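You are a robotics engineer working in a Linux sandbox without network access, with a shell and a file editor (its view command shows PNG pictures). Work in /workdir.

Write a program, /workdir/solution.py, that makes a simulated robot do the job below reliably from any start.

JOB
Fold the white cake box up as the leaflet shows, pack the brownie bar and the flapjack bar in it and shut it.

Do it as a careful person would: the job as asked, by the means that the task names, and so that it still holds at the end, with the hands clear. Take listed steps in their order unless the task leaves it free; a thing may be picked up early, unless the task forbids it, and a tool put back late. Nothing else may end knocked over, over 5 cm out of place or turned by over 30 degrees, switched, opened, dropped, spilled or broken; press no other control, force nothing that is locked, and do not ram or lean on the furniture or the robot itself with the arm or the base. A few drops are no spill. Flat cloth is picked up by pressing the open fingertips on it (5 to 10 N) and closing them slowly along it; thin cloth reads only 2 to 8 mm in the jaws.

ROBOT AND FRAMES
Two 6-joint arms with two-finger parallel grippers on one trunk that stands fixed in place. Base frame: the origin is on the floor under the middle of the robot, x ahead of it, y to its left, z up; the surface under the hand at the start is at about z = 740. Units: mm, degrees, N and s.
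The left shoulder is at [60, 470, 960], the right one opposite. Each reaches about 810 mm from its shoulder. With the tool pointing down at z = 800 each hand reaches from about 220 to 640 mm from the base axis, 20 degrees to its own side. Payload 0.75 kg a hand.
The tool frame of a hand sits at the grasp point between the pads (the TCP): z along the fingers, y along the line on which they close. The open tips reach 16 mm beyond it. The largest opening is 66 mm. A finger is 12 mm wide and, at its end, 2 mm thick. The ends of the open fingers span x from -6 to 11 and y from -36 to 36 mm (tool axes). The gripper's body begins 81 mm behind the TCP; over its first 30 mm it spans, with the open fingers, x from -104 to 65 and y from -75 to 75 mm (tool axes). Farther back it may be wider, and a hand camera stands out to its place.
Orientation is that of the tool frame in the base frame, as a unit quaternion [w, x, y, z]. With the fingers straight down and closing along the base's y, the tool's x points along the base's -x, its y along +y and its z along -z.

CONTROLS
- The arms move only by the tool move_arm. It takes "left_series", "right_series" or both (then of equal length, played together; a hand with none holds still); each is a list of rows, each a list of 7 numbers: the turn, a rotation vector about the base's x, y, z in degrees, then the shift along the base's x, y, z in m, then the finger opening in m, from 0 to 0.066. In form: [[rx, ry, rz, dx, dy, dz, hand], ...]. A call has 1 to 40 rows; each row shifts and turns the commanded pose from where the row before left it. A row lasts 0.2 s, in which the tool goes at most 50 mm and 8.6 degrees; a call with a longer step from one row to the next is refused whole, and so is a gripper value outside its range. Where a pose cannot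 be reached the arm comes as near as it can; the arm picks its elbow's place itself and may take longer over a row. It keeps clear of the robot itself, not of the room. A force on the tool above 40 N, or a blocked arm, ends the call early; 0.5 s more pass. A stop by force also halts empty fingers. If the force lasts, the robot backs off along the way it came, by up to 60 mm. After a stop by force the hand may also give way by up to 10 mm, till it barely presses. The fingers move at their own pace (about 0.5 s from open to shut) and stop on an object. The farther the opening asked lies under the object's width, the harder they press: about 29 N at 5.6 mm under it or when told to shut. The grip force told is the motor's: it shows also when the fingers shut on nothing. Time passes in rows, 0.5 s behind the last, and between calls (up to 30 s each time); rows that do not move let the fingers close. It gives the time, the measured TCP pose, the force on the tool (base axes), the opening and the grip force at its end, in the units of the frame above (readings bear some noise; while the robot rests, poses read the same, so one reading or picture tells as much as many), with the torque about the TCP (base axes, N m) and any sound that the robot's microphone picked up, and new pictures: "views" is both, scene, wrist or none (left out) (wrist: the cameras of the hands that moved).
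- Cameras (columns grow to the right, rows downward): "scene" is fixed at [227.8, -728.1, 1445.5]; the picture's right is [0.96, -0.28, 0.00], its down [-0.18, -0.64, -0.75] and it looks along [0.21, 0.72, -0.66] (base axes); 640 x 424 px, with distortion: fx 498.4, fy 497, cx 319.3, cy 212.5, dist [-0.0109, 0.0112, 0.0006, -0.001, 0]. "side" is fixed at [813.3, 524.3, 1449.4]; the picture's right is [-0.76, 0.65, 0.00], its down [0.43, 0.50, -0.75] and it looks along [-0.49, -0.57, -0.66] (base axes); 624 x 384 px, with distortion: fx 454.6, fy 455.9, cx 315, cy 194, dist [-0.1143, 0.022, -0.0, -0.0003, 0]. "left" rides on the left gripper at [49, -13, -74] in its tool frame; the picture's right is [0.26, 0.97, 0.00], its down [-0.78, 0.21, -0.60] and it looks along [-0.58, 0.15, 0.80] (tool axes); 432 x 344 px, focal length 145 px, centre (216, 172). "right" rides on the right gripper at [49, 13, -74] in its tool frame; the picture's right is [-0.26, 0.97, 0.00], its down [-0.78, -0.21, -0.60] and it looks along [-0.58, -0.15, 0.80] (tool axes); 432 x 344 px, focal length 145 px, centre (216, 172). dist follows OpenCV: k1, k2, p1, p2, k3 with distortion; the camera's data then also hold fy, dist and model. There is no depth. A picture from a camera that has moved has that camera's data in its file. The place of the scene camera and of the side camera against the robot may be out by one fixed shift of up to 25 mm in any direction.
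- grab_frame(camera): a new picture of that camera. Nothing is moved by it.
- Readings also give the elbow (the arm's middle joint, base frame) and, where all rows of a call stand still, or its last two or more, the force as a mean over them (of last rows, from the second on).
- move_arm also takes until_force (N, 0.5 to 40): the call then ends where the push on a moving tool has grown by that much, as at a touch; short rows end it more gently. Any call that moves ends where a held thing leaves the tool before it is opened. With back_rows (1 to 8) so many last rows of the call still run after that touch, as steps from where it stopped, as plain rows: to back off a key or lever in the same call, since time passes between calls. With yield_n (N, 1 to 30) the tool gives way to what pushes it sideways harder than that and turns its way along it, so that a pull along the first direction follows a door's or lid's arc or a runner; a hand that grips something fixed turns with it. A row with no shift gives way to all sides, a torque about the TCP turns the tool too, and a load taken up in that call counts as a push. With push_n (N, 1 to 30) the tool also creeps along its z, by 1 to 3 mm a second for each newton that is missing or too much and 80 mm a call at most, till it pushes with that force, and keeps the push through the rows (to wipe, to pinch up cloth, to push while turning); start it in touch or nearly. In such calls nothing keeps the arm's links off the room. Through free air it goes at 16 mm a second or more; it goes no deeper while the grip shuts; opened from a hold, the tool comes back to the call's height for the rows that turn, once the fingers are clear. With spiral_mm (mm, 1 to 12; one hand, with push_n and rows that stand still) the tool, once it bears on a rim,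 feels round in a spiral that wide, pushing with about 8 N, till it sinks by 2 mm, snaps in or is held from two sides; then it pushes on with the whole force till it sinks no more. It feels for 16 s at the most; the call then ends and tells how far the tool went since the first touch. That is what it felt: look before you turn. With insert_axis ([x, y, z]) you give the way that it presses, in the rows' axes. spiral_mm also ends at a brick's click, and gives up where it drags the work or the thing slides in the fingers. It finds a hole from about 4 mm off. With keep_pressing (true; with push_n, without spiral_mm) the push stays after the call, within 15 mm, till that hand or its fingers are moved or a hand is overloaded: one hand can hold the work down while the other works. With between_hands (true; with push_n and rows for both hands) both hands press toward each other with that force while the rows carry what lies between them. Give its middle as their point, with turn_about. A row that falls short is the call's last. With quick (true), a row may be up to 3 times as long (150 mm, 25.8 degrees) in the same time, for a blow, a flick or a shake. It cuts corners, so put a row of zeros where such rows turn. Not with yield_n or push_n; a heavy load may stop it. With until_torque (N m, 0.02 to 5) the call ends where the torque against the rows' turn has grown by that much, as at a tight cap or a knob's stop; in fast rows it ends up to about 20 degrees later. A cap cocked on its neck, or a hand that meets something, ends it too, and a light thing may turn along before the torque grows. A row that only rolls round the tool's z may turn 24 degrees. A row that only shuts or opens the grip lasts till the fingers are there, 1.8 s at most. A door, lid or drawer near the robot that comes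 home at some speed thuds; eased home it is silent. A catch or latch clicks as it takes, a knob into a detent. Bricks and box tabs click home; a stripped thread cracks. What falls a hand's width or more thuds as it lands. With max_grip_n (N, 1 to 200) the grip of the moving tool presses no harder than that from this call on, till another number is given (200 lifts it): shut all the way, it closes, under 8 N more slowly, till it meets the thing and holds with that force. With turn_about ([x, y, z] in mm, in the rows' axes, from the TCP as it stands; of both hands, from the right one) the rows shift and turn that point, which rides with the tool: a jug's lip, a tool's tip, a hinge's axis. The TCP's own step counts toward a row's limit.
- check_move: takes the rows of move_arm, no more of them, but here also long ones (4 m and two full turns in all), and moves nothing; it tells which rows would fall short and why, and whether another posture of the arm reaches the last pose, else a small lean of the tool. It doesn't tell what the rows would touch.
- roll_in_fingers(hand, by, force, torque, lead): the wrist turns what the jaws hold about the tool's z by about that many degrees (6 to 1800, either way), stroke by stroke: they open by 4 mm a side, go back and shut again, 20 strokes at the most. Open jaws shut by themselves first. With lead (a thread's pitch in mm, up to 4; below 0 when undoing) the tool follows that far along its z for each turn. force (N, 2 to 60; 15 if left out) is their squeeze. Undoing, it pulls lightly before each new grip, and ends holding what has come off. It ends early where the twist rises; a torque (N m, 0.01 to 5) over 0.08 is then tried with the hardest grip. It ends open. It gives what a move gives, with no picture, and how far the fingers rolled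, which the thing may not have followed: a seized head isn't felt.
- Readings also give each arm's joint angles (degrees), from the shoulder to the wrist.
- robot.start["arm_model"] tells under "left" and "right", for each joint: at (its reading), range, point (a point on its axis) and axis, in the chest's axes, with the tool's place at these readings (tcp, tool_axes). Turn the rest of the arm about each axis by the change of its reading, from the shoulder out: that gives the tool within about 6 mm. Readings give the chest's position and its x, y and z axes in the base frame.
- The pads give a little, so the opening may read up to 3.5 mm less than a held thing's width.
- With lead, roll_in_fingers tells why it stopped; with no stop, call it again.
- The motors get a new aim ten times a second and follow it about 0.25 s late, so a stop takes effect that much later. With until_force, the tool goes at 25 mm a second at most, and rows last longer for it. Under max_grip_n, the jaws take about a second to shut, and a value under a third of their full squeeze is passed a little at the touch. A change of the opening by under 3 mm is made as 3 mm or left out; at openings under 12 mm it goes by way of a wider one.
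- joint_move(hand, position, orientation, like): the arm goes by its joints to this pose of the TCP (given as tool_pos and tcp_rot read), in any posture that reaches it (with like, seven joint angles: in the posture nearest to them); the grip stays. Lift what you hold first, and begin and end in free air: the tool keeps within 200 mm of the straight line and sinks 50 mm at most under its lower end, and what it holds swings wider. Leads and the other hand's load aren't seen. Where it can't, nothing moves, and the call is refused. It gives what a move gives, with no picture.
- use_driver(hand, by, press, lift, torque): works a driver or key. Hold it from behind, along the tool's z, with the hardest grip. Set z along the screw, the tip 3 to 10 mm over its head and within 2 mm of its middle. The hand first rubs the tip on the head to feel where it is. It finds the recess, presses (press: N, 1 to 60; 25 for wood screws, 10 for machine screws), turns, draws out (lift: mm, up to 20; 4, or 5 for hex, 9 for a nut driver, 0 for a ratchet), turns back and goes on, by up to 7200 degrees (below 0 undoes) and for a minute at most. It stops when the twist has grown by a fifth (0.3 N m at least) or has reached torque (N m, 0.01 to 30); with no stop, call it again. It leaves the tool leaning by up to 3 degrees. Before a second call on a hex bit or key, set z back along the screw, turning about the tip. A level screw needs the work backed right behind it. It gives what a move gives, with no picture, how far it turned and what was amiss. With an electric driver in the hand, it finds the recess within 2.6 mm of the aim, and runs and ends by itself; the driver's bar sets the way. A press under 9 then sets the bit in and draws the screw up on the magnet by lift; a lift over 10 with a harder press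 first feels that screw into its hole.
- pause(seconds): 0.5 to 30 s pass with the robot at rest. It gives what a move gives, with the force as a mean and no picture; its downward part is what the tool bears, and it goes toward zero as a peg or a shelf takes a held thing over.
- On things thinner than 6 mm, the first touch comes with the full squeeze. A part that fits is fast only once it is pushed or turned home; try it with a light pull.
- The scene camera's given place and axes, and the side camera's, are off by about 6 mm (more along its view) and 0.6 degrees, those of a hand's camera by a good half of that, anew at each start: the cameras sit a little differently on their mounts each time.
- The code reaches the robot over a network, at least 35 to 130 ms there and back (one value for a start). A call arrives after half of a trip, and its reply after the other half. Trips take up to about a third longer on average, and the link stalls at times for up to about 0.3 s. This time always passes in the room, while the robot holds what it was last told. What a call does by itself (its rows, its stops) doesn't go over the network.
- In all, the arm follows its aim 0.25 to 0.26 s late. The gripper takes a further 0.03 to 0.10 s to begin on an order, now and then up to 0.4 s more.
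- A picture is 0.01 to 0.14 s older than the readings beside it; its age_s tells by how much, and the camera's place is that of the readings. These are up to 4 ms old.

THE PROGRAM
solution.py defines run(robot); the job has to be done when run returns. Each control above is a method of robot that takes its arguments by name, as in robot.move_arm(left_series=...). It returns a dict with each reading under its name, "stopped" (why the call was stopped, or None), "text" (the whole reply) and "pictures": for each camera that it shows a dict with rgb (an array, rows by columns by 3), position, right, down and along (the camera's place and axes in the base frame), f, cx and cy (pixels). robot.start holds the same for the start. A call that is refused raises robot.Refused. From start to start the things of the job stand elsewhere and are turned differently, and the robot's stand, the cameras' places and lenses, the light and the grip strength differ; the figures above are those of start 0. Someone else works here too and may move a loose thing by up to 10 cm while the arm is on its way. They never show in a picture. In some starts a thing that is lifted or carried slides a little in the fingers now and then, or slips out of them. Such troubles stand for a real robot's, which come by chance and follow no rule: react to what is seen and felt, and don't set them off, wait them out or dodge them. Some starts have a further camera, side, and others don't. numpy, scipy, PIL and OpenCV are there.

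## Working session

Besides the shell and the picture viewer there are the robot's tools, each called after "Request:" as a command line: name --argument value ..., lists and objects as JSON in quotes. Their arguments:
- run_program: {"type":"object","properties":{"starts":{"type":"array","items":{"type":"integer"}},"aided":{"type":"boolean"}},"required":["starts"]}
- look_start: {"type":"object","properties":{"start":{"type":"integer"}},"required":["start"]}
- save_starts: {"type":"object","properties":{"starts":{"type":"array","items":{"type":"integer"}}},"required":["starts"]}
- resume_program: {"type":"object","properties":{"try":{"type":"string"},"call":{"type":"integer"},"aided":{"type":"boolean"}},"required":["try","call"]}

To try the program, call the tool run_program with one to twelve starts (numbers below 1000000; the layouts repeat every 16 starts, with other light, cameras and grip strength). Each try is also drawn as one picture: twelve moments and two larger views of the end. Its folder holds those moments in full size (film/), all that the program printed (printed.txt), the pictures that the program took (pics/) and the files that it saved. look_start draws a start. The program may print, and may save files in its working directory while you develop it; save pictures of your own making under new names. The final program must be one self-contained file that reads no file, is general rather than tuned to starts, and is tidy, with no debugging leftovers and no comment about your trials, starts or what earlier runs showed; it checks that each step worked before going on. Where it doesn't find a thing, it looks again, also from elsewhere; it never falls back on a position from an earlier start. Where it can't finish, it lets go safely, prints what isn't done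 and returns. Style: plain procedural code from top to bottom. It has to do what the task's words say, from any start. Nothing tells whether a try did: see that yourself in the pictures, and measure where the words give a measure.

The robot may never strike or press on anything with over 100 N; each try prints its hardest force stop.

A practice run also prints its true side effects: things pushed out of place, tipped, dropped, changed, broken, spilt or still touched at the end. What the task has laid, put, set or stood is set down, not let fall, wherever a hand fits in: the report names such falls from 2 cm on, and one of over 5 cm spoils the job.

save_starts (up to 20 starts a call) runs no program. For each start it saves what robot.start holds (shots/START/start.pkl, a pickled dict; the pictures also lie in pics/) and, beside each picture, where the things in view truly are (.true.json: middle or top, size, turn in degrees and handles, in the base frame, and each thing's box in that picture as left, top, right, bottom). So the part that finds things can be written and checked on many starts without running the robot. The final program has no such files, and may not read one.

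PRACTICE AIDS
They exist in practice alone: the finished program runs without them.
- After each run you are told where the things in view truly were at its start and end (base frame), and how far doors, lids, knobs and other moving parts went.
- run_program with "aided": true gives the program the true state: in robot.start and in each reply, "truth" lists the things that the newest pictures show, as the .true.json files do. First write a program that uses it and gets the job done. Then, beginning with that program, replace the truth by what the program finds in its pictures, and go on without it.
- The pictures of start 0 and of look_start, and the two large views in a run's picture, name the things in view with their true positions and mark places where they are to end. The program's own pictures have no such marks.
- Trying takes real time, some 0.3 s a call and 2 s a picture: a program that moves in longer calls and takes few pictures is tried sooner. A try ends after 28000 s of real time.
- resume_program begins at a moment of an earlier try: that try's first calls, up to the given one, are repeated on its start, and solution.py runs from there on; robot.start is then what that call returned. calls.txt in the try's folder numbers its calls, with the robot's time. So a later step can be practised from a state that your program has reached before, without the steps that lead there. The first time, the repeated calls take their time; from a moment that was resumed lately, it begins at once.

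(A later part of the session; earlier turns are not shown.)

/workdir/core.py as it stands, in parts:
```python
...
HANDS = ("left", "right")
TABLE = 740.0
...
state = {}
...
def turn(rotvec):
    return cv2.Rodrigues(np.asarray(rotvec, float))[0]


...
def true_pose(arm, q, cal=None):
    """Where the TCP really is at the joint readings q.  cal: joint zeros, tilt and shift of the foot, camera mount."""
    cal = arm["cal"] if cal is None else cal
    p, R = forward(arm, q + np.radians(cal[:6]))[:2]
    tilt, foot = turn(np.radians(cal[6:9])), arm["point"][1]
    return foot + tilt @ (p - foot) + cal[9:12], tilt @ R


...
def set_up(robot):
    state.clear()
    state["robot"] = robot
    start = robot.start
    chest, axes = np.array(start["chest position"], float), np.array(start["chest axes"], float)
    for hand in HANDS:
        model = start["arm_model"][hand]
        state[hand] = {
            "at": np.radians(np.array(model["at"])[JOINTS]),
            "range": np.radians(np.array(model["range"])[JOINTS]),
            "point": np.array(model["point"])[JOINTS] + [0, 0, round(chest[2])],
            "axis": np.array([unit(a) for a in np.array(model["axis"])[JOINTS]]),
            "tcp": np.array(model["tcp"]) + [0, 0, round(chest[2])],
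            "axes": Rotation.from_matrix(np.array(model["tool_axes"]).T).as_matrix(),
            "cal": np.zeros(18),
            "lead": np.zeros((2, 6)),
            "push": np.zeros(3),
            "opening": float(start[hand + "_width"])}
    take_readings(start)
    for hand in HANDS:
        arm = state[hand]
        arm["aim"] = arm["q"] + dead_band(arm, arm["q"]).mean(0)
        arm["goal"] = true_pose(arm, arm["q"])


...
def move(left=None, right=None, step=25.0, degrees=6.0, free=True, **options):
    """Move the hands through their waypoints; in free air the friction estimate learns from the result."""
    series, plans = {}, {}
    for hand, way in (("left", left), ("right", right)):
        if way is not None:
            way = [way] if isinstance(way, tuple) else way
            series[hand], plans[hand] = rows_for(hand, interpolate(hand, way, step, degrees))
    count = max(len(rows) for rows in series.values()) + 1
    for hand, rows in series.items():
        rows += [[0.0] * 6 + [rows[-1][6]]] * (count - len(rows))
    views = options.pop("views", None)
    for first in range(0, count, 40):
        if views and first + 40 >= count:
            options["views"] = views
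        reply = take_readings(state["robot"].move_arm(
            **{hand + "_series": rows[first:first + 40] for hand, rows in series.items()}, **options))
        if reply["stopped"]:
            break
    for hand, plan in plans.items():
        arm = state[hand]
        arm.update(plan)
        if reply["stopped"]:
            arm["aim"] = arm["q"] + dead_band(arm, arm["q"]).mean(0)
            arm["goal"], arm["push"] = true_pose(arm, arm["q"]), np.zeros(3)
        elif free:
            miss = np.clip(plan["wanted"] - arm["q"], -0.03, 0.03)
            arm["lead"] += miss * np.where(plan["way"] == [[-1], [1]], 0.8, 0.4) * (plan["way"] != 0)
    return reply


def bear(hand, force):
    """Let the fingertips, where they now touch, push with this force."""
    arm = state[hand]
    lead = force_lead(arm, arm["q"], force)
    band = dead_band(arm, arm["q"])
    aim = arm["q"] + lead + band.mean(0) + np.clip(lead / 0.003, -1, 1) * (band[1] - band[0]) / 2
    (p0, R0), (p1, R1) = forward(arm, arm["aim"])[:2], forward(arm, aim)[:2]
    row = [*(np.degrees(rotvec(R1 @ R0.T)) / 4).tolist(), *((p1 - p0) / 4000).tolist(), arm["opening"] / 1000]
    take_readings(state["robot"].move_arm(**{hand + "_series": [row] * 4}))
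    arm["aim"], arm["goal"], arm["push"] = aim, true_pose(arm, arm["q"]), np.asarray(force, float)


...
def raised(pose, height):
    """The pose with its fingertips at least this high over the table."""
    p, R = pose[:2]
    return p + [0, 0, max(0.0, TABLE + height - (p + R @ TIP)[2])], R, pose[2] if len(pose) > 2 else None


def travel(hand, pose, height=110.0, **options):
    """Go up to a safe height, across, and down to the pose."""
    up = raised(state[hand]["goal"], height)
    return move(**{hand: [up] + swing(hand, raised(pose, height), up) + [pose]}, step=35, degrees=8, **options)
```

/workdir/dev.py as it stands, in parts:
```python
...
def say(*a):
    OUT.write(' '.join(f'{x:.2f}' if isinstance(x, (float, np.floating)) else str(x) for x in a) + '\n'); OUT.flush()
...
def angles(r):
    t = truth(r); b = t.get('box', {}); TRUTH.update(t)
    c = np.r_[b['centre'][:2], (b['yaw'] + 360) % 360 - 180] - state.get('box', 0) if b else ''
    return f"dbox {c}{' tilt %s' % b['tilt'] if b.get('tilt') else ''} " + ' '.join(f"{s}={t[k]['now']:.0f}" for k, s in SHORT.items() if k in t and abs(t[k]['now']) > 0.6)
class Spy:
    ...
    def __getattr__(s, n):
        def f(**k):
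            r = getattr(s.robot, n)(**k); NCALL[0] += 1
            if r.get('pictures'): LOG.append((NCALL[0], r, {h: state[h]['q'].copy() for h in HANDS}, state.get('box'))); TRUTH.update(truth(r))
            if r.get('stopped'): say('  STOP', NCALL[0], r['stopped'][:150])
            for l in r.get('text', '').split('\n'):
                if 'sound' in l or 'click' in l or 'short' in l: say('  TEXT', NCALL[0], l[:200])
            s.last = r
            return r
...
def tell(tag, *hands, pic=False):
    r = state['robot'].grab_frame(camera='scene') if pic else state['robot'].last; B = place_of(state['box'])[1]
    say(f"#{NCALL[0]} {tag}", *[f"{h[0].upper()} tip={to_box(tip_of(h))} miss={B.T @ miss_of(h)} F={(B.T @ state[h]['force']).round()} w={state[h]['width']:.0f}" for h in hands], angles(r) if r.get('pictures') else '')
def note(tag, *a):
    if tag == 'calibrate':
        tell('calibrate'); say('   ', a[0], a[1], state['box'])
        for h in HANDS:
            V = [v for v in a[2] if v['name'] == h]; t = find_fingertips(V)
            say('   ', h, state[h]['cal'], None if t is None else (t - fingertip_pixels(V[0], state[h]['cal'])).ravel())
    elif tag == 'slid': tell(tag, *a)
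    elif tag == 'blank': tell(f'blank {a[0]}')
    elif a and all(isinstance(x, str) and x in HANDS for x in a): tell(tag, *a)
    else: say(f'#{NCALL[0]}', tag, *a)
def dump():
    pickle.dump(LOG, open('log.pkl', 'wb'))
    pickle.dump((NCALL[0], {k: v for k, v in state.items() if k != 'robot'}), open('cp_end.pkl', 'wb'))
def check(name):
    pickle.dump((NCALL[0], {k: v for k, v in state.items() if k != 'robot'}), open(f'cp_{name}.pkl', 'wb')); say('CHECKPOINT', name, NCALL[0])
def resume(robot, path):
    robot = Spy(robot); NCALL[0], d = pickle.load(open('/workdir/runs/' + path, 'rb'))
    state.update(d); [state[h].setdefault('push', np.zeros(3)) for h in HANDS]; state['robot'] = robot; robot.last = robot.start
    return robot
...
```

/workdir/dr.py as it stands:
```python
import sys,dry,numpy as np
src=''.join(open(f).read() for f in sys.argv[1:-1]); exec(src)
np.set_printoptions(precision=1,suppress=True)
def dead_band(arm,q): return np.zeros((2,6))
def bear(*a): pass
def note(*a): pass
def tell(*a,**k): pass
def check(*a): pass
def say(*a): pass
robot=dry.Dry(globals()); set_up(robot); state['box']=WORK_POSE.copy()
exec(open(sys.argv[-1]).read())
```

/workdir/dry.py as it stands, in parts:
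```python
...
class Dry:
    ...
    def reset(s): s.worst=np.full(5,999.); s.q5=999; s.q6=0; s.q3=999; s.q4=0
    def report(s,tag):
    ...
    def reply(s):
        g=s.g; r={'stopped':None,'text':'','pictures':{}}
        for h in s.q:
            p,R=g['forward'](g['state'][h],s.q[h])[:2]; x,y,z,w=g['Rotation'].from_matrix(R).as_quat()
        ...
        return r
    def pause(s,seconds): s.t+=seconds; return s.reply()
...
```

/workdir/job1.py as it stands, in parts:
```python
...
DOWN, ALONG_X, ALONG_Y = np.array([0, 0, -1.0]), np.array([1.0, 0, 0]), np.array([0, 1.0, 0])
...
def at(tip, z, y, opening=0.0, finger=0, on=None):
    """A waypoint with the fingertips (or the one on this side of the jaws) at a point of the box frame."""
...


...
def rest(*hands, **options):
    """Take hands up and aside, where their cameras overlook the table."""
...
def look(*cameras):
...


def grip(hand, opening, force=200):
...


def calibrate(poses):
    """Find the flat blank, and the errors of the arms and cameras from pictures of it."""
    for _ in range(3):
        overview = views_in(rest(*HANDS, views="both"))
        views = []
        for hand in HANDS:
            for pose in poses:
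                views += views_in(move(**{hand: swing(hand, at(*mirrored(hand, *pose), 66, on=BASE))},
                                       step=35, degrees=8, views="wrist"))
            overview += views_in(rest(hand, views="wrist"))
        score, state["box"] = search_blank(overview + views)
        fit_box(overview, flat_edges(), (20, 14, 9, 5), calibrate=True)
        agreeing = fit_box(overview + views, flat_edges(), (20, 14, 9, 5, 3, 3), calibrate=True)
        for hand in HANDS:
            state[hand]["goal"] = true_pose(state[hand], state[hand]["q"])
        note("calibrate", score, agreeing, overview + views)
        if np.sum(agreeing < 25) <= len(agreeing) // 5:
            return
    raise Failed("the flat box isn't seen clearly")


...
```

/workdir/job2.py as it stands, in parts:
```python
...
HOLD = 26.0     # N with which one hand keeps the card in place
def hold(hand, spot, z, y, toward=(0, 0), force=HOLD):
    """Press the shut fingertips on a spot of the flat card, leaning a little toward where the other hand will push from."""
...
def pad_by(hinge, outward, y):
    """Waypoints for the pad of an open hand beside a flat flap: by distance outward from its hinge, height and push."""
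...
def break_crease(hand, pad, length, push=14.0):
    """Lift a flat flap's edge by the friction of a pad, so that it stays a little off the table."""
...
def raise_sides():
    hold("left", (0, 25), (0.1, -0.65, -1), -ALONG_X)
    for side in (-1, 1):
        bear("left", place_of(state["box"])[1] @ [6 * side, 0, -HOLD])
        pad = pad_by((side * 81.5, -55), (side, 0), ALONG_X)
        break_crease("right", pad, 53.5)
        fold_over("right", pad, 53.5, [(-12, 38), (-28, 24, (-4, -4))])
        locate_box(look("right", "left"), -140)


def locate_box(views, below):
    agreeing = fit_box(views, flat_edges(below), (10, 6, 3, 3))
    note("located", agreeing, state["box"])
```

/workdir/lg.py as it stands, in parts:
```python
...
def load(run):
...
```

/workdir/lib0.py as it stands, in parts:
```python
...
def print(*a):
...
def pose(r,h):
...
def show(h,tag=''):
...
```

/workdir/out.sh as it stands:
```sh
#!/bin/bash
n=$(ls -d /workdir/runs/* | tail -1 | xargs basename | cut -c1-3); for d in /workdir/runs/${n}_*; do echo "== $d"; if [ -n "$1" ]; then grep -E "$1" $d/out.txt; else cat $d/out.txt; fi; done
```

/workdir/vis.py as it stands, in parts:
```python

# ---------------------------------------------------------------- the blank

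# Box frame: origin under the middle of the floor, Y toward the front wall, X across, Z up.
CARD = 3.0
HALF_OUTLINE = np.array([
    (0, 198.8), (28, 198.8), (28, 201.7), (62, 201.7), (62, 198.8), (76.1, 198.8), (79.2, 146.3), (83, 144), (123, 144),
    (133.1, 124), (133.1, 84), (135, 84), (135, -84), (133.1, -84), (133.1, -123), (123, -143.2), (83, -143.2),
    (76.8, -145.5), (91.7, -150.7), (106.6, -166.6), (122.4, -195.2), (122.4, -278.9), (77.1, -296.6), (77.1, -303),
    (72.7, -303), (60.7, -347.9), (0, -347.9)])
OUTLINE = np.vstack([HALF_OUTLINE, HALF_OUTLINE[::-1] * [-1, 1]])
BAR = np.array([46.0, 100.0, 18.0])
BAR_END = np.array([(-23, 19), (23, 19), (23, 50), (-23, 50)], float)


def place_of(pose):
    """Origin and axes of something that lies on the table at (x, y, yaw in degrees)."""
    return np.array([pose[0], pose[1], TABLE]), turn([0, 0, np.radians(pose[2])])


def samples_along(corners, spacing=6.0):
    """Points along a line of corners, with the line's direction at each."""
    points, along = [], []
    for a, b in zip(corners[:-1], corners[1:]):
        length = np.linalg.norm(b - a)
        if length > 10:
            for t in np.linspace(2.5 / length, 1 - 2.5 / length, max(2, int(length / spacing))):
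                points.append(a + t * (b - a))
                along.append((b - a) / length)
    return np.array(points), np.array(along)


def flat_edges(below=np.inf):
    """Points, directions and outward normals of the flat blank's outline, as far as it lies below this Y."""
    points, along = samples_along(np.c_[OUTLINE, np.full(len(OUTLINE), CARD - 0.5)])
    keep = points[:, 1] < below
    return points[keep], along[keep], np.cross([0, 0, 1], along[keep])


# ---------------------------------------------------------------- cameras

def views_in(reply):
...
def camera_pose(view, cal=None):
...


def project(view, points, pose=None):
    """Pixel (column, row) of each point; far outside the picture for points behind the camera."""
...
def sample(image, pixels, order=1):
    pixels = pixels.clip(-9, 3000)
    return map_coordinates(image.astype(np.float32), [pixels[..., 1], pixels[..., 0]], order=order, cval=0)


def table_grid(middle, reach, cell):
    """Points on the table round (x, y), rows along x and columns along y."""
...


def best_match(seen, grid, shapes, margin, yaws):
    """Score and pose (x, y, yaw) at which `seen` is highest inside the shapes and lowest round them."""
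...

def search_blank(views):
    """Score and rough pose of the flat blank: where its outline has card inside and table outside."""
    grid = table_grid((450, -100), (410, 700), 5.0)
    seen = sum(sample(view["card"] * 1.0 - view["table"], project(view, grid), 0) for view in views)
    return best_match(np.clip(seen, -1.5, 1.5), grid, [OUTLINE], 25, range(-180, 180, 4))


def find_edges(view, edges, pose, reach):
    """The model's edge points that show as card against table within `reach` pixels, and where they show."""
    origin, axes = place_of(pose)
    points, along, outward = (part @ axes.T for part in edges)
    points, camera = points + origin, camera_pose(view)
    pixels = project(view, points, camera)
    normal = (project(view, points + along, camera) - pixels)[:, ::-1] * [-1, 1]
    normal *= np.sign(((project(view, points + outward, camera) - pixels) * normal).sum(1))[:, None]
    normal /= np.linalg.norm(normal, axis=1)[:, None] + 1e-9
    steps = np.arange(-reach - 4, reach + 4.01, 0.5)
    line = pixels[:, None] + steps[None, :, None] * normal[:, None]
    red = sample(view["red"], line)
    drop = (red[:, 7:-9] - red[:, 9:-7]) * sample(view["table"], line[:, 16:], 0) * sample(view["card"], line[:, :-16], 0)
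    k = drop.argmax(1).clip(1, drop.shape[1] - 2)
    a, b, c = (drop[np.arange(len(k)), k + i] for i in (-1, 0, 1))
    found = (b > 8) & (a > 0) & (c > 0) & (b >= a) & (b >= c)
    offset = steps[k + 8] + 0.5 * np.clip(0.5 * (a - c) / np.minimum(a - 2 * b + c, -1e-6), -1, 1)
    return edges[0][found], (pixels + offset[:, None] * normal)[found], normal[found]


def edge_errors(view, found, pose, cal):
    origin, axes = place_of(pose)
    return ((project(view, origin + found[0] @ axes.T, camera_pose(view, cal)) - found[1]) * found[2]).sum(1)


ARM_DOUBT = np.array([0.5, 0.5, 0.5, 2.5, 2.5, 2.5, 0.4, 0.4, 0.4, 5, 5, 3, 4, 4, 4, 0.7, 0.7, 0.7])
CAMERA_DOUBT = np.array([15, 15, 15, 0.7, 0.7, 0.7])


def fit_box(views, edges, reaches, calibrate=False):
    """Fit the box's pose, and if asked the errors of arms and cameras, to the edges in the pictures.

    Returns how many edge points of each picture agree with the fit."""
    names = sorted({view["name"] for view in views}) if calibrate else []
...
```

```bash
cd /workdir && cp vis.py vis_old.py && python3 - <<'E'
s=open('vis.py').read()
a=s.index('# ---------------------------------------------------------------- the blank'); b=s.index('# ---------------------------------------------------------------- cameras')
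s=s[:a]+'''# ---------------------------------------------------------------- the blank

# Box frame: origin under the middle of the floor, Y toward the front wall, X across, Z up.
CARD = 3.0
BAR = np.array([46.0, 100.0, 18.0])
BAR_END = np.array([(-23, 19), (23, 19), (23, 50), (-23, 50)], float)


def panels():
    """Each panel of the flat blank: its parent, the direction away from its hinge, and its corners from the hinge round."""
    def whole(*half):
        return list(half) + [(-x, y) for x, y in half[::-1]]

    table = {"floor": (None, (0, 0), whole((81.5, -86.7), (81.5, 86.7))),
             "front": ("floor", (0, 1), whole((83.3, 86.7), (83.3, 139.7))),
             "top": ("front", (0, 1), whole((83.3, 139.7), (83.3, 146.3))),
             "inner": ("top", (0, 1), whole((79.2, 146.3), (76.1, 198.8), (62, 198.8), (62, 201.7), (28, 201.7), (28, 198.8))),
             "back": ("floor", (0, -1), whole((81.8, -86.7), (81.8, -139.7))),
             "lid": ("back", (0, -1), whole((77.1, -139.7), (77.1, -303))),
             "flap": ("lid", (0, -1), whole((72.7, -303), (60.7, -347.9)))}
    ear = np.array([(83, 83.2), (83, 143.6), (123, 143.6), (133.1, 123.5), (133.1, 83.2)])
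    wing = np.array([(77.1, -145.5), (91.7, -150.7), (106.6, -166.6), (122.4, -195.2), (122.4, -278.9), (77.1, -296.6)])
    for side in (-1, 1):
        table["side", side] = "floor", (side, 0), np.array([(81.5, -84), (135, -84), (135, 84), (81.5, 84)]) * [side, 1]
        table["wing", side] = "lid", (side, 0), wing * [side, 1]
        for end in (-1, 1):
            table["ear", side, end] = ("side", side), (0, end), ear * [side, end]
    return {name: (parent, np.array([*outward, 0.0]), np.c_[corners, np.full(len(corners), CARD / 2)])
            for name, (parent, outward, corners) in table.items()}


def border(corners, spacing=6.0):
    """Points round a panel, with the border's direction at each."""
    points, along = [], []
    for a, b in zip(corners, np.roll(corners, -1, 0)):
        length = np.linalg.norm(b - a)
        if length > 10:
            for t in np.linspace(2.5 / length, 1 - 2.5 / length, max(2, int(length / spacing))):
                points.append(a + t * (b - a))
                along.append((b - a) / length)
    return np.array(points), np.array(along)


PANELS = panels()
BORDERS = {name: border(corners) for name, (_, _, corners) in PANELS.items()}


def place_of(pose):
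    """Origin and axes of something that lies on the table at (x, y, yaw in degrees)."""
    return np.array([pose[0], pose[1], TABLE]), turn([0, 0, np.radians(pose[2])])


def folded(pose, folds):
    """Origin and axes that take each panel from the flat blank to its place, with the creases at these angles."""
    places = {"floor": place_of(pose)}
    for name, (parent, outward, corners) in PANELS.items():
        if parent:
            origin, axes = places[parent]
            bent = axes @ turn(np.array([outward[1], -outward[0], 0]) * np.radians(folds.get(name, 0)))
            places[name] = origin + (axes - bent) @ corners[0], bent
    return places


'''+s[b:]
a=s.index('def search_blank')
s=s[:a]+'''def search_blank(views):
    """Score and rough pose of the flat blank: where its outline has card inside and table outside."""
    grid = table_grid((450, -100), (410, 700), 5.0)
    seen = sum(sample(view["card"] * 1.0 - view["table"], project(view, grid), 0) for view in views)
    return best_match(np.clip(seen, -1.5, 1.5), grid, [corners[:, :2] for _, _, corners in PANELS.values()], 25, range(-180, 180, 4))


def silhouette(view, places, camera):
    """The pixels that the box covers."""
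    mask = np.zeros(view["red"].shape, np.uint8)
    for name, (origin, axes) in places.items():
        corners = PANELS[name][2]
        ring = np.linspace(corners, np.roll(corners, -1, 0), 8, axis=1).reshape(-1, 3) @ axes.T + origin
        pixels = project(view, ring, camera).clip(-4000, 4000)
        cv2.fillPoly(mask, [np.round(pixels * 16).astype(np.int32)], 1, shift=4)
    return cv2.morphologyEx(mask, cv2.MORPH_CLOSE, np.ones((3, 3), np.uint8))


def find_edges(view, places, names, reach):
    """The points of the panels' outline that show as card against table within `reach` pixels, and where they show."""
    camera, edges = camera_pose(view), []
    covered = silhouette(view, places, camera)
    steps = np.arange(-reach - 4, reach + 4.01, 0.5)
    for name in names:
        (origin, axes), (flat, along) = places[name], BORDERS[name]
        flat = flat + [0, 0, np.sign((camera[0] - origin) @ axes[:, 2] - CARD / 2)]
        pixels = project(view, origin + flat @ axes.T, camera)
        normal = (project(view, origin + (flat + along) @ axes.T, camera) - pixels)[:, ::-1] * [-1, 1]
        normal /= np.linalg.norm(normal, axis=1)[:, None] + 1e-9
        normal *= (sample(covered, pixels - 3.5 * normal, 0) - sample(covered, pixels + 3.5 * normal, 0))[:, None]
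        line = pixels[:, None] + steps[None, :, None] * normal[:, None]
        red = sample(view["red"], line)
        drop = (red[:, 7:-9] - red[:, 9:-7]) * sample(view["table"], line[:, 16:], 0) * sample(view["card"], line[:, :-16], 0)
        k = drop.argmax(1).clip(1, drop.shape[1] - 2)
        a, b, c = (drop[np.arange(len(k)), k + i] for i in (-1, 0, 1))
        found = (b > 8) & (a > 0) & (c > 0) & (b >= a) & (b >= c)
        offset = steps[k + 8] + 0.5 * np.clip(0.5 * (a - c) / np.minimum(a - 2 * b + c, -1e-6), -1, 1)
        edges.append((name, flat[found], (pixels + offset[:, None] * normal)[found], normal[found]))
    return edges


def edge_errors(view, edges, places, cal):
    points = np.vstack([places[name][0] + flat @ places[name][1].T for name, flat, _, _ in edges])
    seen, normal = (np.vstack([edge[i] for edge in edges]) for i in (2, 3))
    return ((project(view, points, camera_pose(view, cal)) - seen) * normal).sum(1)


ARM_DOUBT = np.array([0.5, 0.5, 0.5, 2.5, 2.5, 2.5, 0.4, 0.4, 0.4, 5, 5, 3, 4, 4, 4, 0.7, 0.7, 0.7])
CAMERA_DOUBT = np.array([15, 15, 15, 0.7, 0.7, 0.7])


def fit_box(views, reaches, creases=(), names=PANELS, calibrate=False):
    """Fit the box's pose and the angles of some creases, and if asked the errors of arms and cameras, to the pictures.

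    Returns how many edge points of each picture agree with the fit."""
    def places_at(x):
        return folded(x[:3], {**state["folds"], **dict(zip(creases, x[3:]))})

    cameras = sorted({view["name"] for view in views}) if calibrate else []
    shape = 3 + len(creases)
    sizes = np.cumsum([shape] + [len(state[camera]["cal"]) for camera in cameras])
    slots = {camera: np.arange(sizes[i], sizes[i + 1]) for i, camera in enumerate(cameras)}
    x = np.concatenate([state["box"], [state["folds"].get(name, 0) for name in creases]] + [state[camera]["cal"] for camera in cameras])
    prior = np.concatenate([x[:shape], np.zeros(len(x) - shape)])
    doubt = np.concatenate([[30, 30, 10], [3] * len(creases)] + [ARM_DOUBT if camera in HANDS else CAMERA_DOUBT for camera in cameras])
    for reach in reaches:
        scale = max(0.5, reach / 6)
        found = [find_edges(view, places_at(x), names, reach) for view in views]
        for _ in range(3):
            H, g, agreeing = np.diag(1.0 / doubt ** 2), (x - prior) / doubt ** 2, []
            trials = [places_at(y) for y in x[:shape] + 0.01 * np.eye(shape + 1, shape, -1)]
            for view, edges in zip(views, found):
                cal, slot = (x[slots[view["name"]]], slots[view["name"]]) if calibrate else (None, np.arange(0))
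                errors = np.array([edge_errors(view, edges, places, cal) for places in trials]
                                  + [edge_errors(view, edges, trials[0], cal + step) for step in 0.01 * np.eye(len(slot))])
                e, J, slot = errors[0], (errors[1:] - errors[0]).T / 0.01, np.r_[0:shape, slot]
                weight = 1 / (1 + (e / scale) ** 2) / max(1.0, scale) ** 2
                H[np.ix_(slot, slot)] += J.T @ (J * weight[:, None])
                g[slot] += J.T @ (e * weight)
                agreeing.append(int((np.abs(e) < 1.5).sum()))
            x = x - np.linalg.solve(H, g)
        state["box"] = x[:3]
        state["folds"].update(zip(creases, x[3:shape]))
        for camera in cameras:
            state[camera]["cal"] = x[slots[camera]]
    return np.array(agreeing)
'''
s=s.replace('''    return map_coordinates(image.astype(np.float32), [pixels[..., 1], pixels[..., 0]], order=order, cval=0)''','''    return map_coordinates(image, [pixels[..., 1], pixels[..., 0]], output=np.float32, order=order, cval=0)''')
open('vis.py','w').write(s)
s=open('job1.py').read()
s=s.replace('flat_edges(), ','')
open('job1.py','w').write(s)
s=open('core.py').read()
s=s.replace('''    state["robot"] = robot
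''','''    state.update(robot=robot, folds={})
''')
s=s.replace('''            "push": np.zeros(3),
''','''            "push": np.zeros(3),
            "astray": False,
''')
a=s.index('    for hand, plan in plans.items():'); b=s.index('def bear')
s=s[:a]+'''    for hand, plan in plans.items():
        arm = state[hand]
        arm.update(plan)
        if free and arm["astray"]:
            arm["aim"], arm["astray"] = arm["aim"] + arm["q"] - plan["wanted"], False
        elif free and not reply["stopped"]:
            miss = np.clip(plan["wanted"] - arm["q"], -0.03, 0.03)
            arm["lead"] += miss * np.where(plan["way"] == [[-1], [1]], 0.8, 0.4) * (plan["way"] != 0)
    if reply["stopped"]:
        for arm in (state[hand] for hand in HANDS):
            arm.update(aim=arm["q"].copy(), goal=true_pose(arm, arm["q"]), push=np.zeros(3), astray=True)
    return reply


'''+s[b:]
open('core.py','w').write(s)
s=open('dev.py').read()
s=s.replace("r['stopped'][:150]","r['stopped'][:600]").replace("[state[h].setdefault('push', np.zeros(3)) for h in HANDS]","[state[h].setdefault('astray', False) for h in HANDS]; state.setdefault('folds', {})")
s+='''NAME = {'RS': ('side', -1), 'LS': ('side', 1), 'RFE': ('ear', -1, 1), 'LFE': ('ear', 1, 1), 'RBE': ('ear', -1, -1), 'LBE': ('ear', 1, -1), 'FW': 'front', 'WT': 'top', 'IW': 'inner', 'BW': 'back', 'LID': 'lid', 'RW': ('wing', -1), 'LW': ('wing', 1), 'LF': 'flap'}
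def est(): return ' '.join(f"{s}={state['folds'][n]:.0f}" for s, n in NAME.items() if n in state['folds'])
'''
open('dev.py','w').write(s)
s=open('lg.py').read()
s+='''NAME = {'RS': ('side', -1), 'LS': ('side', 1), 'RFE': ('ear', -1, 1), 'LFE': ('ear', 1, 1), 'RBE': ('ear', -1, -1), 'LBE': ('ear', 1, -1), 'FW': 'front', 'WT': 'top', 'IW': 'inner', 'BW': 'back', 'LID': 'lid', 'RW': ('wing', -1), 'LW': ('wing', 1), 'LF': 'flap'}
def est(): return ' '.join(f"{s}={state['folds'][n]:.0f}" for s, n in NAME.items() if n in state['folds'])
def draw(v,s=2):
    im=cv2.resize((255*(v['rgb']/255)**.7).astype('u1')[...,::-1].copy(),None,fx=s,fy=s)
    for n,(o,A) in folded(state['box'],state['folds']).items():
        for p in project(v,o+BORDERS[n][0]@A.T):
            if abs(p).max()<2000: cv2.circle(im,tuple(((p+.5)*s).astype(int).tolist()),1,(0,0,255),-1)
    return im
'''
open('lg.py','w').write(s)
E
cat > t1.py <<'E'
exec(open('lg.py').read()); V=load('018_start13'); import time
for n in (118,120,123,125,134,136,139):
    vs=[v for k,v in V.items() if k[0]==n]; v=[v for v in vs if 'box' in v][0]
    for sub in (vs,vs[:1],vs[1:]):
        state['box']=v['box']+[6,-7,2]; state['folds']={NAME[k]:a for k,a in v['ang'].items() if abs(a)>2}; state['folds'].update({('side',1):68,('side',-1):68}); t=time.time()
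        a=fit_box(sub,(12,7,4,3),[('side',-1),('side',1)]); print(n,[w['name'] for w in sub],a,state['box']-v['box'],'%.1f %.1f'%(state['folds']['side',-1]-v['ang']['RS'],state['folds']['side',1]-v['ang']['LS']),end=' | ')
    print('%.2f'%(time.time()-t))
E
python3 t1.py
```

```text
118 ['scene', 'right'] [125  25] [ 1.2 -1.4  0.1] -1.9 1.3 | 118 ['scene'] [127] [ 0.8 -1.6  0. ] -4.8 0.8 | 118 ['right'] [25] [ 1.3 -0.2  0. ] -2.0 1.2 | 0.05
120 ['scene', 'right'] [136  42] [ 1.3 -1.2  0.1] -2.2 1.6 | 120 ['scene'] [138] [ 0.9 -1.5  0. ] -5.3 1.2 | 120 ['right'] [48] [ 2.4 -0.3 -0.1] -0.5 0.7 | 0.05
123 ['scene', 'right'] [122  32] [ 1.9 -2.4 -0.1] -0.3 2.4 | 123 ['scene'] [122] [ 1.4 -2.4 -0. ] 0.7 1.6 | 123 ['right'] [30] [ 1.5 -1.4  0.2] 0.0 3.9 | 0.05
125 ['scene', 'right'] [225  56] [ 1.7 -2.2 -0.1] -0.1 2.0 | 125 ['scene'] [229] [ 1.8 -2.3 -0.1] 0.3 2.2 | 125 ['right'] [58] [ 1.1 -2.1  0.1] -0.1 3.4 | 0.05
134 ['scene', 'left'] [241  27] [ 1.4 -2.   0.2] 1.3 1.1 | 134 ['scene'] [240] [ 1.9 -2.2  0.1] 0.6 1.8 | 134 ['left'] [28] [ 0.8 -1.9  0.1] 2.9 2.0 | 0.05
136 ['scene', 'left'] [250  69] [ 1.2 -2.2  0.2] 1.3 0.4 | 136 ['scene'] [252] [ 1.6 -2.4  0.1] 0.8 2.2 | 136 ['left'] [68] [ 1.2 -2.   0.3] 1.2 0.5 | 0.06
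139 ['scene', 'left'] [107  33] [ 1.6 -0.6 -0.6] -0.6 1.2 | 139 ['scene'] [105] [ 2.2 -0.8 -0.8] -0.9 2.0 | 139 ['left'] [33] [ 2.  -0.4 -0.5] -1.0 5.4 | 0.06
```

```bash
cd /workdir && python3 - <<'E'
s=open('job2.py').read()
s=s[:s.index('def locate_box')]+'''def locate_box(*creases):
    agreeing = fit_box(look("scene", *HANDS), (14, 8, 4, 3), creases)
    note("located", agreeing)
'''
s=s.replace('''        locate_box(look("right", "left"), -140)
''','''        state["folds"]["side", side] = 70
        locate_box(("side", side))
''')
open('job2.py','w').write(s)
s=open('dev.py').read()
s=s.replace("    elif tag == 'slid':","    elif tag == 'located': say(f'#{NCALL[0]} located', a[0], state['box'], est(), '| true', angles({'truth': list(TRUTH.values())}))\n    elif tag == 'slid':")
open('dev.py','w').write(s)
E
cat > exp/e16.py <<'E'
def run(robot):
    robot=resume(robot,'013_start13/cp_cal.pkl')
    try:
        hold("left", (0, 25), (0.1, -0.65, -1), -ALONG_X)
        side=-1
        bear("left", place_of(state["box"])[1] @ [6 * side, 0, -HOLD])
        pad = pad_by((side * 81.5, -55), (side, 0), ALONG_X)
        break_crease("right", pad, 53.5)
        length=53.5; hand='right'
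        move(**{hand: [pad(length + 8, 2), pad(length - 2, 2)]}, step=8, free=False)
        arc = [pad((length - 12) * np.cos(a), 2 + (length - 12) * np.sin(a)) for a in np.radians([10, 25, 45, 70])]
        move(**{hand: arc+[pad(-12,38)]}, step=6, free=False)
        for a,f in((135,3),(145,4),(155,5),(165,6),(170,8)):
            a=np.radians(a); move(right=pad(40*np.cos(a),3+40*np.sin(a),(-f*np.sin(a),f*np.cos(a))),step=5,free=False,views='both'); note('over %.0f'%np.degrees(a),'right')
        move(**{hand: [pad(-25,30),pad(0, length - 10), pad(25, length + 15)]}, step=10, views="both"); note('free','right')
        robot.pause(seconds=10); tell('later',pic=True)
    except Failed as e: say('FAILED',e)
    finally: dump()
E
./mk.sh core.py vis.py job1.py job2.py job3.py dev.py exp/e16.py
```

```text
(no output)
```

Request:
resume_program --try "013_start13" --call 88 --aided true

```text
start 13: the program crashed; ended at 223 s after 0 calls; force stops 0; side effects: none; picture: runs/019_start13/film.png
truly, at the start (base frame, mm): white cake box middle [364.0, -102.0, 742.0], turned 156.0 degrees; brownie bar middle [355.0, 180.0, 749.0], turned 138.0 degrees; white cake box inside top [363.0, -104.0, 743.0], turned 156.0 degrees; flapjack bar middle [493.0, 163.0, 749.0], turned 89.0 degrees; white cake box back wall middle [318.0, -206.0, 742.0], turned to -0.0 degrees (shut 90.0, open 0.0); white cake box right side middle [264.0, -59.0, 742.0], turned to 0.0 degrees (shut 90.0, open 0.0); white cake box right back ear middle [220.0, -162.0, 742.0], turned to 0.0 degrees (shut 90.0, open 0.0); white cake box left side middle [463.0, -146.0, 742.0], turned to -0.0 degrees (shut 90.0, open 0.0); white cake box front wall middle [409.0, 2.0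, 742.0], turned to -0.0 degrees (shut 90.0, open 0.0); white cake box left back ear middle [418.0, -249.0, 742.0], turned to 0.0 degrees (shut 90.0, open 0.0); white cake box right front ear middle [310.0, 44.0, 742.0], turned to -0.0 degrees (shut 90.0, open 0.0); white cake box wall top middle [421.0, 29.0, 742.0], turned to 0.0 degrees (shut 90.0, open 0.0); white cake box lid middle [275.0, -305.0, 741.0], turned to 0.0 degrees (shut 90.0, open 0.0); white cake box left front ear middle [508.0, -42.0, 742.0], turned to 0.0 degrees (shut 90.0, open 0.0); white cake box right lid wing middle [184.0, -269.0, 742.0], turned to 0.0 degrees (shut 90.0, open 0.0); white cake box inner wall middle [433.0, 56.0, 742.0], turned to 0.0 degrees (shut 90.0, open 0.0)
truly, at the end (base frame, mm): white cake box middle [390.0, -41.0, 742.0], turned 177.0 degrees; brownie bar middle [475.0, 296.0, 749.0], turned 83.0 degrees; white cake box inside top [390.0, -43.0, 743.0], turned 177.0 degrees; flapjack bar middle [328.0, 290.0, 749.0], turned 90.0 degrees; white cake box right lid wing middle [283.0, -261.0, 742.0], turned to 0.1 degrees (shut 90.0, open 0.0); white cake box lid middle [380.0, -262.0, 741.0], turned to 0.0 degrees (shut 90.0, open 0.0); white cake box lid flap middle [376.0, -365.0, 742.0], turned to 0.1 degrees (shut 90.0, open 0.0); white cake box left lid wing middle [478.0, -270.0, 742.0], turned to 0.1 degrees (shut 90.0, open 0.0); white cake box back wall middle [385.0, -154.0, 742.0], turned to -0.0 degrees (shut 90.0, open 0.0); white cake box right back ear middle [277.0, -149.0, 742.0], turned to 0.1 degrees (shut 90.0, open 0.0); white cake box inner wall middle [398.0, 131.0, 742.0], turned to 0.0 degrees (shut 90.0, open 0.0); white cake box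 wall top middle [396.0, 102.0, 742.0], turned to 0.0 degrees (shut 90.0, open 0.0); white cake box left back ear middle [493.0, -158.0, 742.0], turned to 0.0 degrees (shut 90.0, open 0.0); white cake box right front ear middle [287.0, 76.0, 742.0], turned to 0.0 degrees (shut 90.0, open 0.0); white cake box front wall middle [395.0, 72.0, 742.0], turned to 0.0 degrees (shut 90.0, open 0.0); white cake box right side middle [282.0, -36.0, 742.0], turned to 0.0 degrees (shut 90.0, open 0.0)
truly, parts that move: white cake box back wall turns from 90 (shut) to 0 (open) degrees: -0 at the start, -0 to -0 on the way, -0 at the end; white cake box right side turns from 90 (shut) to 0 (open) degrees: 0 at the start, 0 to 0 on the way, 0 at the end; white cake box right back ear turns from 90 (shut) to 0 (open) degrees: 0 at the start, 0 to 0.1 on the way, 0.1 at the end; white cake box left side turns from 90 (shut) to 0 (open) degrees: -0 at the start, -0 to -0 on the way, -0 at the end; white cake box front wall turns from 90 (shut) to 0 (open) degrees: -0 at the start, -0 to -0 on the way, 0 at the end; white cake box left back ear turns from 90 (shut) to 0 (open) degrees: 0 at the start, 0 to 0 on the way, 0 at the end; white cake box right front ear turns from 90 (shut) to 0 (open) degrees: -0 at the start, -0 to -0 on the way, 0 at the end; white cake box wall top turns from 90 (shut) to 0 (open) degrees: 0 at the start, 0 to 0 on the way, 0 at the end
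Traceback (most recent call last):
  File "solution.py", line 937, in run
    hold("left", (0, 25), (0.1, -0.65, -1), -ALONG_X)
    ~~~~^^^^^^^^^^^^^^^^^^^^^^^^^^^^^^^^^^^^^^^^^^^^^
  File "solution.py", line 767, in hold
    travel(hand, at((*spot, 16), z, y))
    ~~~~~~^^^^^^^^^^^^^^^^^^^^^^^^^^^^^
  File "solution.py", line 292, in travel
    return move(**{hand: [up] + swing(hand, raised(pose, height), up) + [pose]}, step=35, degrees=8, **options)
  File "solution.py", line 205, in move
    series[hand], plans[hand] = rows_for(hand, interpolate(hand, way, step, degrees))
                                               ~~~~~~~~~~~^^^^^^^^^^^^^^^^^^^^^^^^^^
  File "solution.py", line 155, in interpolate
    (p0, R0), w0, f0, poses = arm["goal"], arm["opening"], arm["push"], []
                                                           ~~~^^^^^^^^
KeyError: 'push'
```

```bash
cd /workdir && ./out.sh
```

```text
== /workdir/runs/019_start13
```

```bash
cd /workdir && sed -i "s/\[state\[h\].setdefault('astray', False) for h in HANDS\]/[(state[h].setdefault('astray', False), state[h].setdefault('push', np.zeros(3))) for h in HANDS]/" dev.py && ./mk.sh core.py vis.py job1.py job2.py job3.py dev.py exp/e16.py
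```

```text
(no output)
```

Request:
resume_program --try "013_start13" --call 88 --aided true

```text
start 13: the program ran to its end; ended at 271 s after 20 calls; force stops 0; side effects: cake box is still touched; picture: runs/020_start13/film.png
truly, at the start (base frame, mm): white cake box middle [364.0, -102.0, 742.0], turned 156.0 degrees; brownie bar middle [355.0, 180.0, 749.0], turned 138.0 degrees; white cake box inside top [363.0, -104.0, 743.0], turned 156.0 degrees; flapjack bar middle [493.0, 163.0, 749.0], turned 89.0 degrees; white cake box back wall middle [318.0, -206.0, 742.0], turned to -0.0 degrees (shut 90.0, open 0.0); white cake box right side middle [264.0, -59.0, 742.0], turned to 0.0 degrees (shut 90.0, open 0.0); white cake box right back ear middle [220.0, -162.0, 742.0], turned to 0.0 degrees (shut 90.0, open 0.0); white cake box left side middle [463.0, -146.0, 742.0], turned to -0.0 degrees (shut 90.0, open 0.0); white cake box front wall middle [409.0, 2.0, 742.0], turned to -0.0 degrees (shut 90.0, open 0.0); white cake box left back ear middle [418.0, -249.0, 742.0], turned to 0.0 degrees (shut 90.0, open 0.0); white cake box right front ear middle [310.0, 44.0, 742.0], turned to -0.0 degrees (shut 90.0, open 0.0); white cake box wall top middle [421.0, 29.0, 742.0], turned to 0.0 degrees (shut 90.0, open 0.0); white cake box lid middle [275.0, -305.0, 741.0], turned to 0.0 degrees (shut 90.0, open 0.0); white cake box left front ear middle [508.0, -42.0, 742.0], turned to 0.0 degrees (shut 90.0, open 0.0); white cake box right lid wing middle [184.0, -269.0, 742.0], turned to 0.0 degrees (shut 90.0, open 0.0); white cake box inner wall middle [433.0, 56.0, 742.0], turned to 0.0 degrees (shut 90.0, open 0.0)
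truly, at the end (base frame, mm): white cake box middle [389.0, -40.0, 741.0], turned 178.0 degrees; brownie bar middle [475.0, 296.0, 749.0], turned 83.0 degrees; white cake box inside top [389.0, -42.0, 743.0], turned 178.0 degrees; flapjack bar middle [328.0, 290.0, 749.0], turned 90.0 degrees; white cake box front wall middle [394.0, 73.0, 741.0], turned to 0.0 degrees (shut 90.0, open 0.0); white cake box right back ear middle [284.0, -143.0, 767.0], turned to -35.9 degrees (shut 90.0, open 0.0); white cake box right side middle [306.0, -37.0, 768.0], turned to 86.0 degrees (shut 90.0, open 0.0); white cake box wall top middle [395.0, 103.0, 742.0], turned to 0.0 degrees (shut 90.0, open 0.0); white cake box left side middle [497.0, -45.0, 742.0], turned to 0.0 degrees (shut 90.0, open 0.0); white cake box right front ear middle [293.0, 71.0, 767.0], turned to -35.9 degrees (shut 90.0, open 0.0); white cake box back wall middle [384.0, -153.0, 741.0], turned to 0.0 degrees (shut 90.0, open 0.0); white cake box left front ear middle [502.0, 68.0, 742.0], turned to 0.0 degrees (shut 90.0, open 0.0); white cake box inner wall middle [397.0, 132.0, 742.0], turned to 0.0 degrees (shut 90.0, open 0.0); white cake box left back ear middle [492.0, -157.0, 742.0], turned to 0.0 degrees (shut 90.0, open 0.0); white cake box right lid wing middle [282.0, -261.0, 742.0], turned to 0.1 degrees (shut 90.0, open 0.0); white cake box lid middle [380.0, -261.0, 742.0], turned to -0.0 degrees (shut 90.0, open 0.0)
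truly, parts that move: white cake box back wall turns from 90 (shut) to 0 (open) degrees: -0 at the start, -0 to -0 on the way, 0 at the end; white cake box right side turns from 90 (shut) to 0 (open) degrees: 0 at the start, 0 to 160.6 on the way, 86 at the end; white cake box right back ear turns from 90 (shut) to 0 (open) degrees: 0 at the start, -75.9 to 0.1 on the way, -35.9 at the end; white cake box left side turns from 90 (shut) to 0 (open) degrees: -0 at the start, -0 to -0 on the way, 0 at the end; white cake box front wall turns from 90 (shut) to 0 (open) degrees: -0 at the start, -0 to -0 on the way, 0 at the end; white cake box left back ear turns from 90 (shut) to 0 (open) degrees: 0 at the start, 0 to 0 on the way, 0 at the end; white cake box right front ear turns from 90 (shut) to 0 (open) degrees: -0 at the start, -76 to -0 on the way, -35.9 at the end; white cake box wall top turns from 90 (shut) to 0 (open) degrees: 0 at the start, 0 to 0 on the way, 0 at the end
```

```bash
cd /workdir && ./out.sh | tail -9
```

```text
#97 arc R tip=[-92.9 -56.1  31. ] miss=[-0.5 -1.1 -2.3] F=[-13.  -1.  -7.] w=66 dbox [-1.6  2.   0.7] RS=33
#98 off R tip=[-108.5  -53.8   40.2] miss=[1.6 1.2 1.5] F=[ 7. 12. -7.] w=66 dbox [-1.6  2.   0.7] RS=11
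#101 over 135 R tip=[-24.2 -54.7  32.7] miss=[-3.9  0.3 -1.2] F=[-12.  -9.   4.] w=66 dbox [-1.6  2.   0.7] RS=132
#102 over 145 R tip=[-19.9 -54.5  28.9] miss=[-4.1  0.5  0.4] F=[-16. -12.   9.] w=66 dbox [-1.6  2.   0.7] RS=139 RFE=-8 RBE=-8
#103 over 155 R tip=[-17.9 -54.6  26.1] miss=[-5.6  0.4  3.6] F=[-16. -13.  15.] w=66 dbox [-1.6  2.   0.7] RS=145 RFE=-21 RBE=-21
#104 over 165 R tip=[-15.1 -54.3  22.7] miss=[-5.2  0.7  6.7] F=[-16. -14.  20.] w=66 dbox [-1.6  2.   0.7] RS=151 RFE=-42 RBE=-42
#105 over 170 R tip=[-12.5 -54.6  17.3] miss=[-3.3  0.4  4.7] F=[-14. -14.  20.] w=66 dbox [-1.6  2.   0.7] RS=161 RFE=-76 RBE=-76
#106 free R tip=[-73.9 -55.1  73.7] miss=[-0.3 -0.1  2.5] F=[ 9. 13. -5.] w=66 dbox [-1.6  3.   0.7] RS=86 RFE=-36 RBE=-36
#108 later dbox [-2.6  3.   0.7] RS=86 RFE=-36 RBE=-36
```

```bash
cd /workdir && cat > job3.py <<'E'


def let_go(hand):
    """Take the push off the fingertips, then draw them straight back."""
    bear(hand, np.zeros(3))
    p, R = state[hand]["goal"]
    move(**{hand: [(p + [0, 0, 8], R, None), (p + [0, 0, 30] - 60 * R[:, 2], R, None)]}, step=12)


def fold_ear(hand, side, end):
    """Sweep an ear round with the inner finger and pinch it against its side, so that it springs back to about square."""
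    z, y = (0, -0.8 * end, -1), -end * ALONG_X

    def fingers(inner, outer, along, height):
        return at((side * (inner + outer) / 2, end * (83.2 + along), height), z, y, outer - inner)

    def sweep(angle, outer):
        across, along = 45 * np.sin(np.radians(angle)), 45 * np.cos(np.radians(angle))
        inner = 89 - 0.94 * across
        return fingers(inner, max(inner, outer), along + 6.5, 17 + 0.3 * across)

    travel(hand, fingers(112, 112, 95, 45), 90)
    locate_box(("side", side))
    move(**{hand: [fingers(112, 112, 78, 16), fingers(112, 112, 52, 15)]}, step=10)
    note("beside", hand)
    move(**{hand: [sweep(angle, outer) for angle, outer in ((0, 0), (20, 0), (40, 80), (60, 105), (80, 110), (100, 110))]},
         step=8, free=False)
    move(**{hand: [sweep(120, 110), sweep(140, 106), sweep(155, 100), fingers(79, 93, -36, 20)]}, step=6, free=False, views="both")
    note("pinched", hand)
    move(**{hand: [fingers(62, 108, -28, 26), fingers(58, 108, 5, 75)]}, step=10, free=False)
    state["folds"]["ear", side, end] = 88


def fold_ears():
    for side in (1, -1):
        fold_ear("right", side, -1)
    hold("right", (0, -35), (0, 0.65, -1), ALONG_X, toward=(0, 0.5))
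    let_go("left")
    for side in (1, -1):
        fold_ear("left", side, 1)


def jaws(lower, upper):
    """Waypoint of the left hand with its two fingertips at these (Y, Z) in the middle of the box."""
    across = np.subtract(lower, upper)
    return at((0, *np.add(lower, upper) / 2), (0, across[1], -across[0]), (0, *across), np.linalg.norm(across))


def fold_front():
    locate_box()
    pad = pad_by((0, 86.7), (0, 1), ALONG_Y)
    break_crease("left", pad, 112.1, 9.0)
    check("lifted")
    roll_front()


def roll_front():
    def tip(angle, opening, tilt=50):
        angle, tilt = np.radians([angle, tilt])
        upper = np.array([88.2 + 95 * np.cos(angle), 95 * np.sin(angle)])
        return jaws(upper + max(opening, 0.1) * np.array([np.cos(tilt), -np.sin(tilt)]), upper)

    move(left=[raised(state["left"]["goal"], 70), jaws((225.1, 49.9), (225, 50))])
    move(left=jaws((210.1, 21.9), (210, 22)), step=10)
    note("beside", "left")
    move(left=[tip(angle, opening) for angle, opening in ((15, 0), (30, 0), (45, 0), (60, 20), (75, 40), (88, 50))], step=10, free=False, views="both")
    note("upright", "left")
    for lower, upper in (((100, 52), (68, 91)), ((90, 42), (51.4, 76.6)), ((87, 34), (45.1, 56)), ((86, 26), (48, 38)), ((86, 21), (59, 25)), ((86, 20), (70, 20))):
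        move(left=jaws(lower, upper), step=6, degrees=4, free=False, views="both")
        note("roll", "left")
    grip("left", 4)
    tell("pinch", "left", pic=True)
    grip("left", 30)
    tell("open", "left", pic=True)
E
sed -i 's/print(.SHORT.,h,e)/print("SHORT",h,e)/' dry.py; cat > d1.py <<'E'
rest(*HANDS); robot.report('rest')
def locate_box(*a): pass
raise_sides(); robot.reset()
def note(tag,*a): robot.report(tag)
fold_ears(); fold_front()
E
python3 dr.py core.py vis.py job1.py job2.py job3.py d1.py | cut -c1-12,28-120
cat > exp/e15.py <<'E'
def run(robot):
    robot=resume(robot,'016_start13/cp_sides.pkl'); state['folds'].update({('side',1):68,('side',-1):68})
    try:
        fold_ears(); check('ears'); fold_front(); check('front')
    except Failed as e: say('FAILED',e)
    finally: dump()
E
./mk.sh core.py vis.py job1.py job2.py job3.py dev.py exp/e15.py
```

```text
rest          t=3 hands 159 plate 190 leaf 275 table 308 extra 999 q3>71 |q4|<8 q5>70 |q6|<53
beside        t=56 hands 70 plate 219 leaf 26 table 36 extra 999 q3>52 |q4|<55 q5>46 |q6|<131
pinched       t=62 hands 95 plate 192 leaf 32 table 36 extra 999 q3>85 |q4|<60 q5>41 |q6|<80
beside        t=69 hands 93 plate 9 leaf 45 table 36 extra 999 q3>86 |q4|<103 q5>31 |q6|<83
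pinched       t=75 hands 87 plate 16 leaf 175 table 36 extra 999 q3>121 |q4|<100 q5>26 |q6|<51
touch         t=82 hands 53 plate 36 leaf 113 table 38 extra 999 q3>100 |q4|<91 q5>26 |q6|<101
press         t=82 hands 999 plate 999 leaf 999 table 999 extra 999 q3>999 |q4|<0 q5>999 |q6|<0
beside        t=89 hands 53 plate 111 leaf 26 table 36 extra 999 q3>79 |q4|<54 q5>25 |q6|<111
pinched       t=95 hands 100 plate 192 leaf 32 table 36 extra 999 q3>70 |q4|<57 q5>40 |q6|<95
beside        t=103 hands 101 plate 9 leaf 45 table 36 extra 999 q3>71 |q4|<103 q5>26 |q6|<95
pinched       t=109 hands 100 plate 16 leaf 175 table 36 extra 999 q3>107 |q4|<100 q5>22 |q6|<71
in            t=119 hands 101 plate 36 leaf 100 table 44 extra 999 q3>90 |q4|<79 q5>23 |q6|<79
arc           t=122 hands 109 plate 132 leaf 108 table 84 extra 999 q3>84 |q4|<5 q5>46 |q6|<44
off           t=123 hands 121 plate 149 leaf 146 table 150 extra 999 q3>86 |q4|<5 q5>55 |q6|<43
beside        t=127 hands 145 plate 134 leaf 88 table 39 extra 999 q3>91 |q4|<81 q5>37 |q6|<47
upright       t=131 hands 122 plate 134 leaf 84 table 31 extra 999 q3>106 |q4|<89 q5>39 |q6|<51
roll          t=133 hands 99 plate 137 leaf 111 table 77 extra 999 q3>103 |q4|<83 q5>38 |q6|<32
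roll          t=134 hands 83 plate 137 leaf 112 table 79 extra 999 q3>97 |q4|<79 q5>34 |q6|<26
roll          t=136 hands 73 plate 137 leaf 115 table 87 extra 999 q3>87 |q4|<56 q5>34 |q6|<23
roll          t=137 hands 66 plate 137 leaf 116 table 99 extra 999 q3>78 |q4|<26 q5>40 |q6|<38
roll          t=139 hands 48 plate 136 leaf 115 table 101 extra 999 q3>71 |q4|<13 q5>49 |q6|<47
roll          t=140 hands 34 plate 137 leaf 115 table 101 extra 999 q3>63 |q4|<4 q5>59 |q6|<52
```

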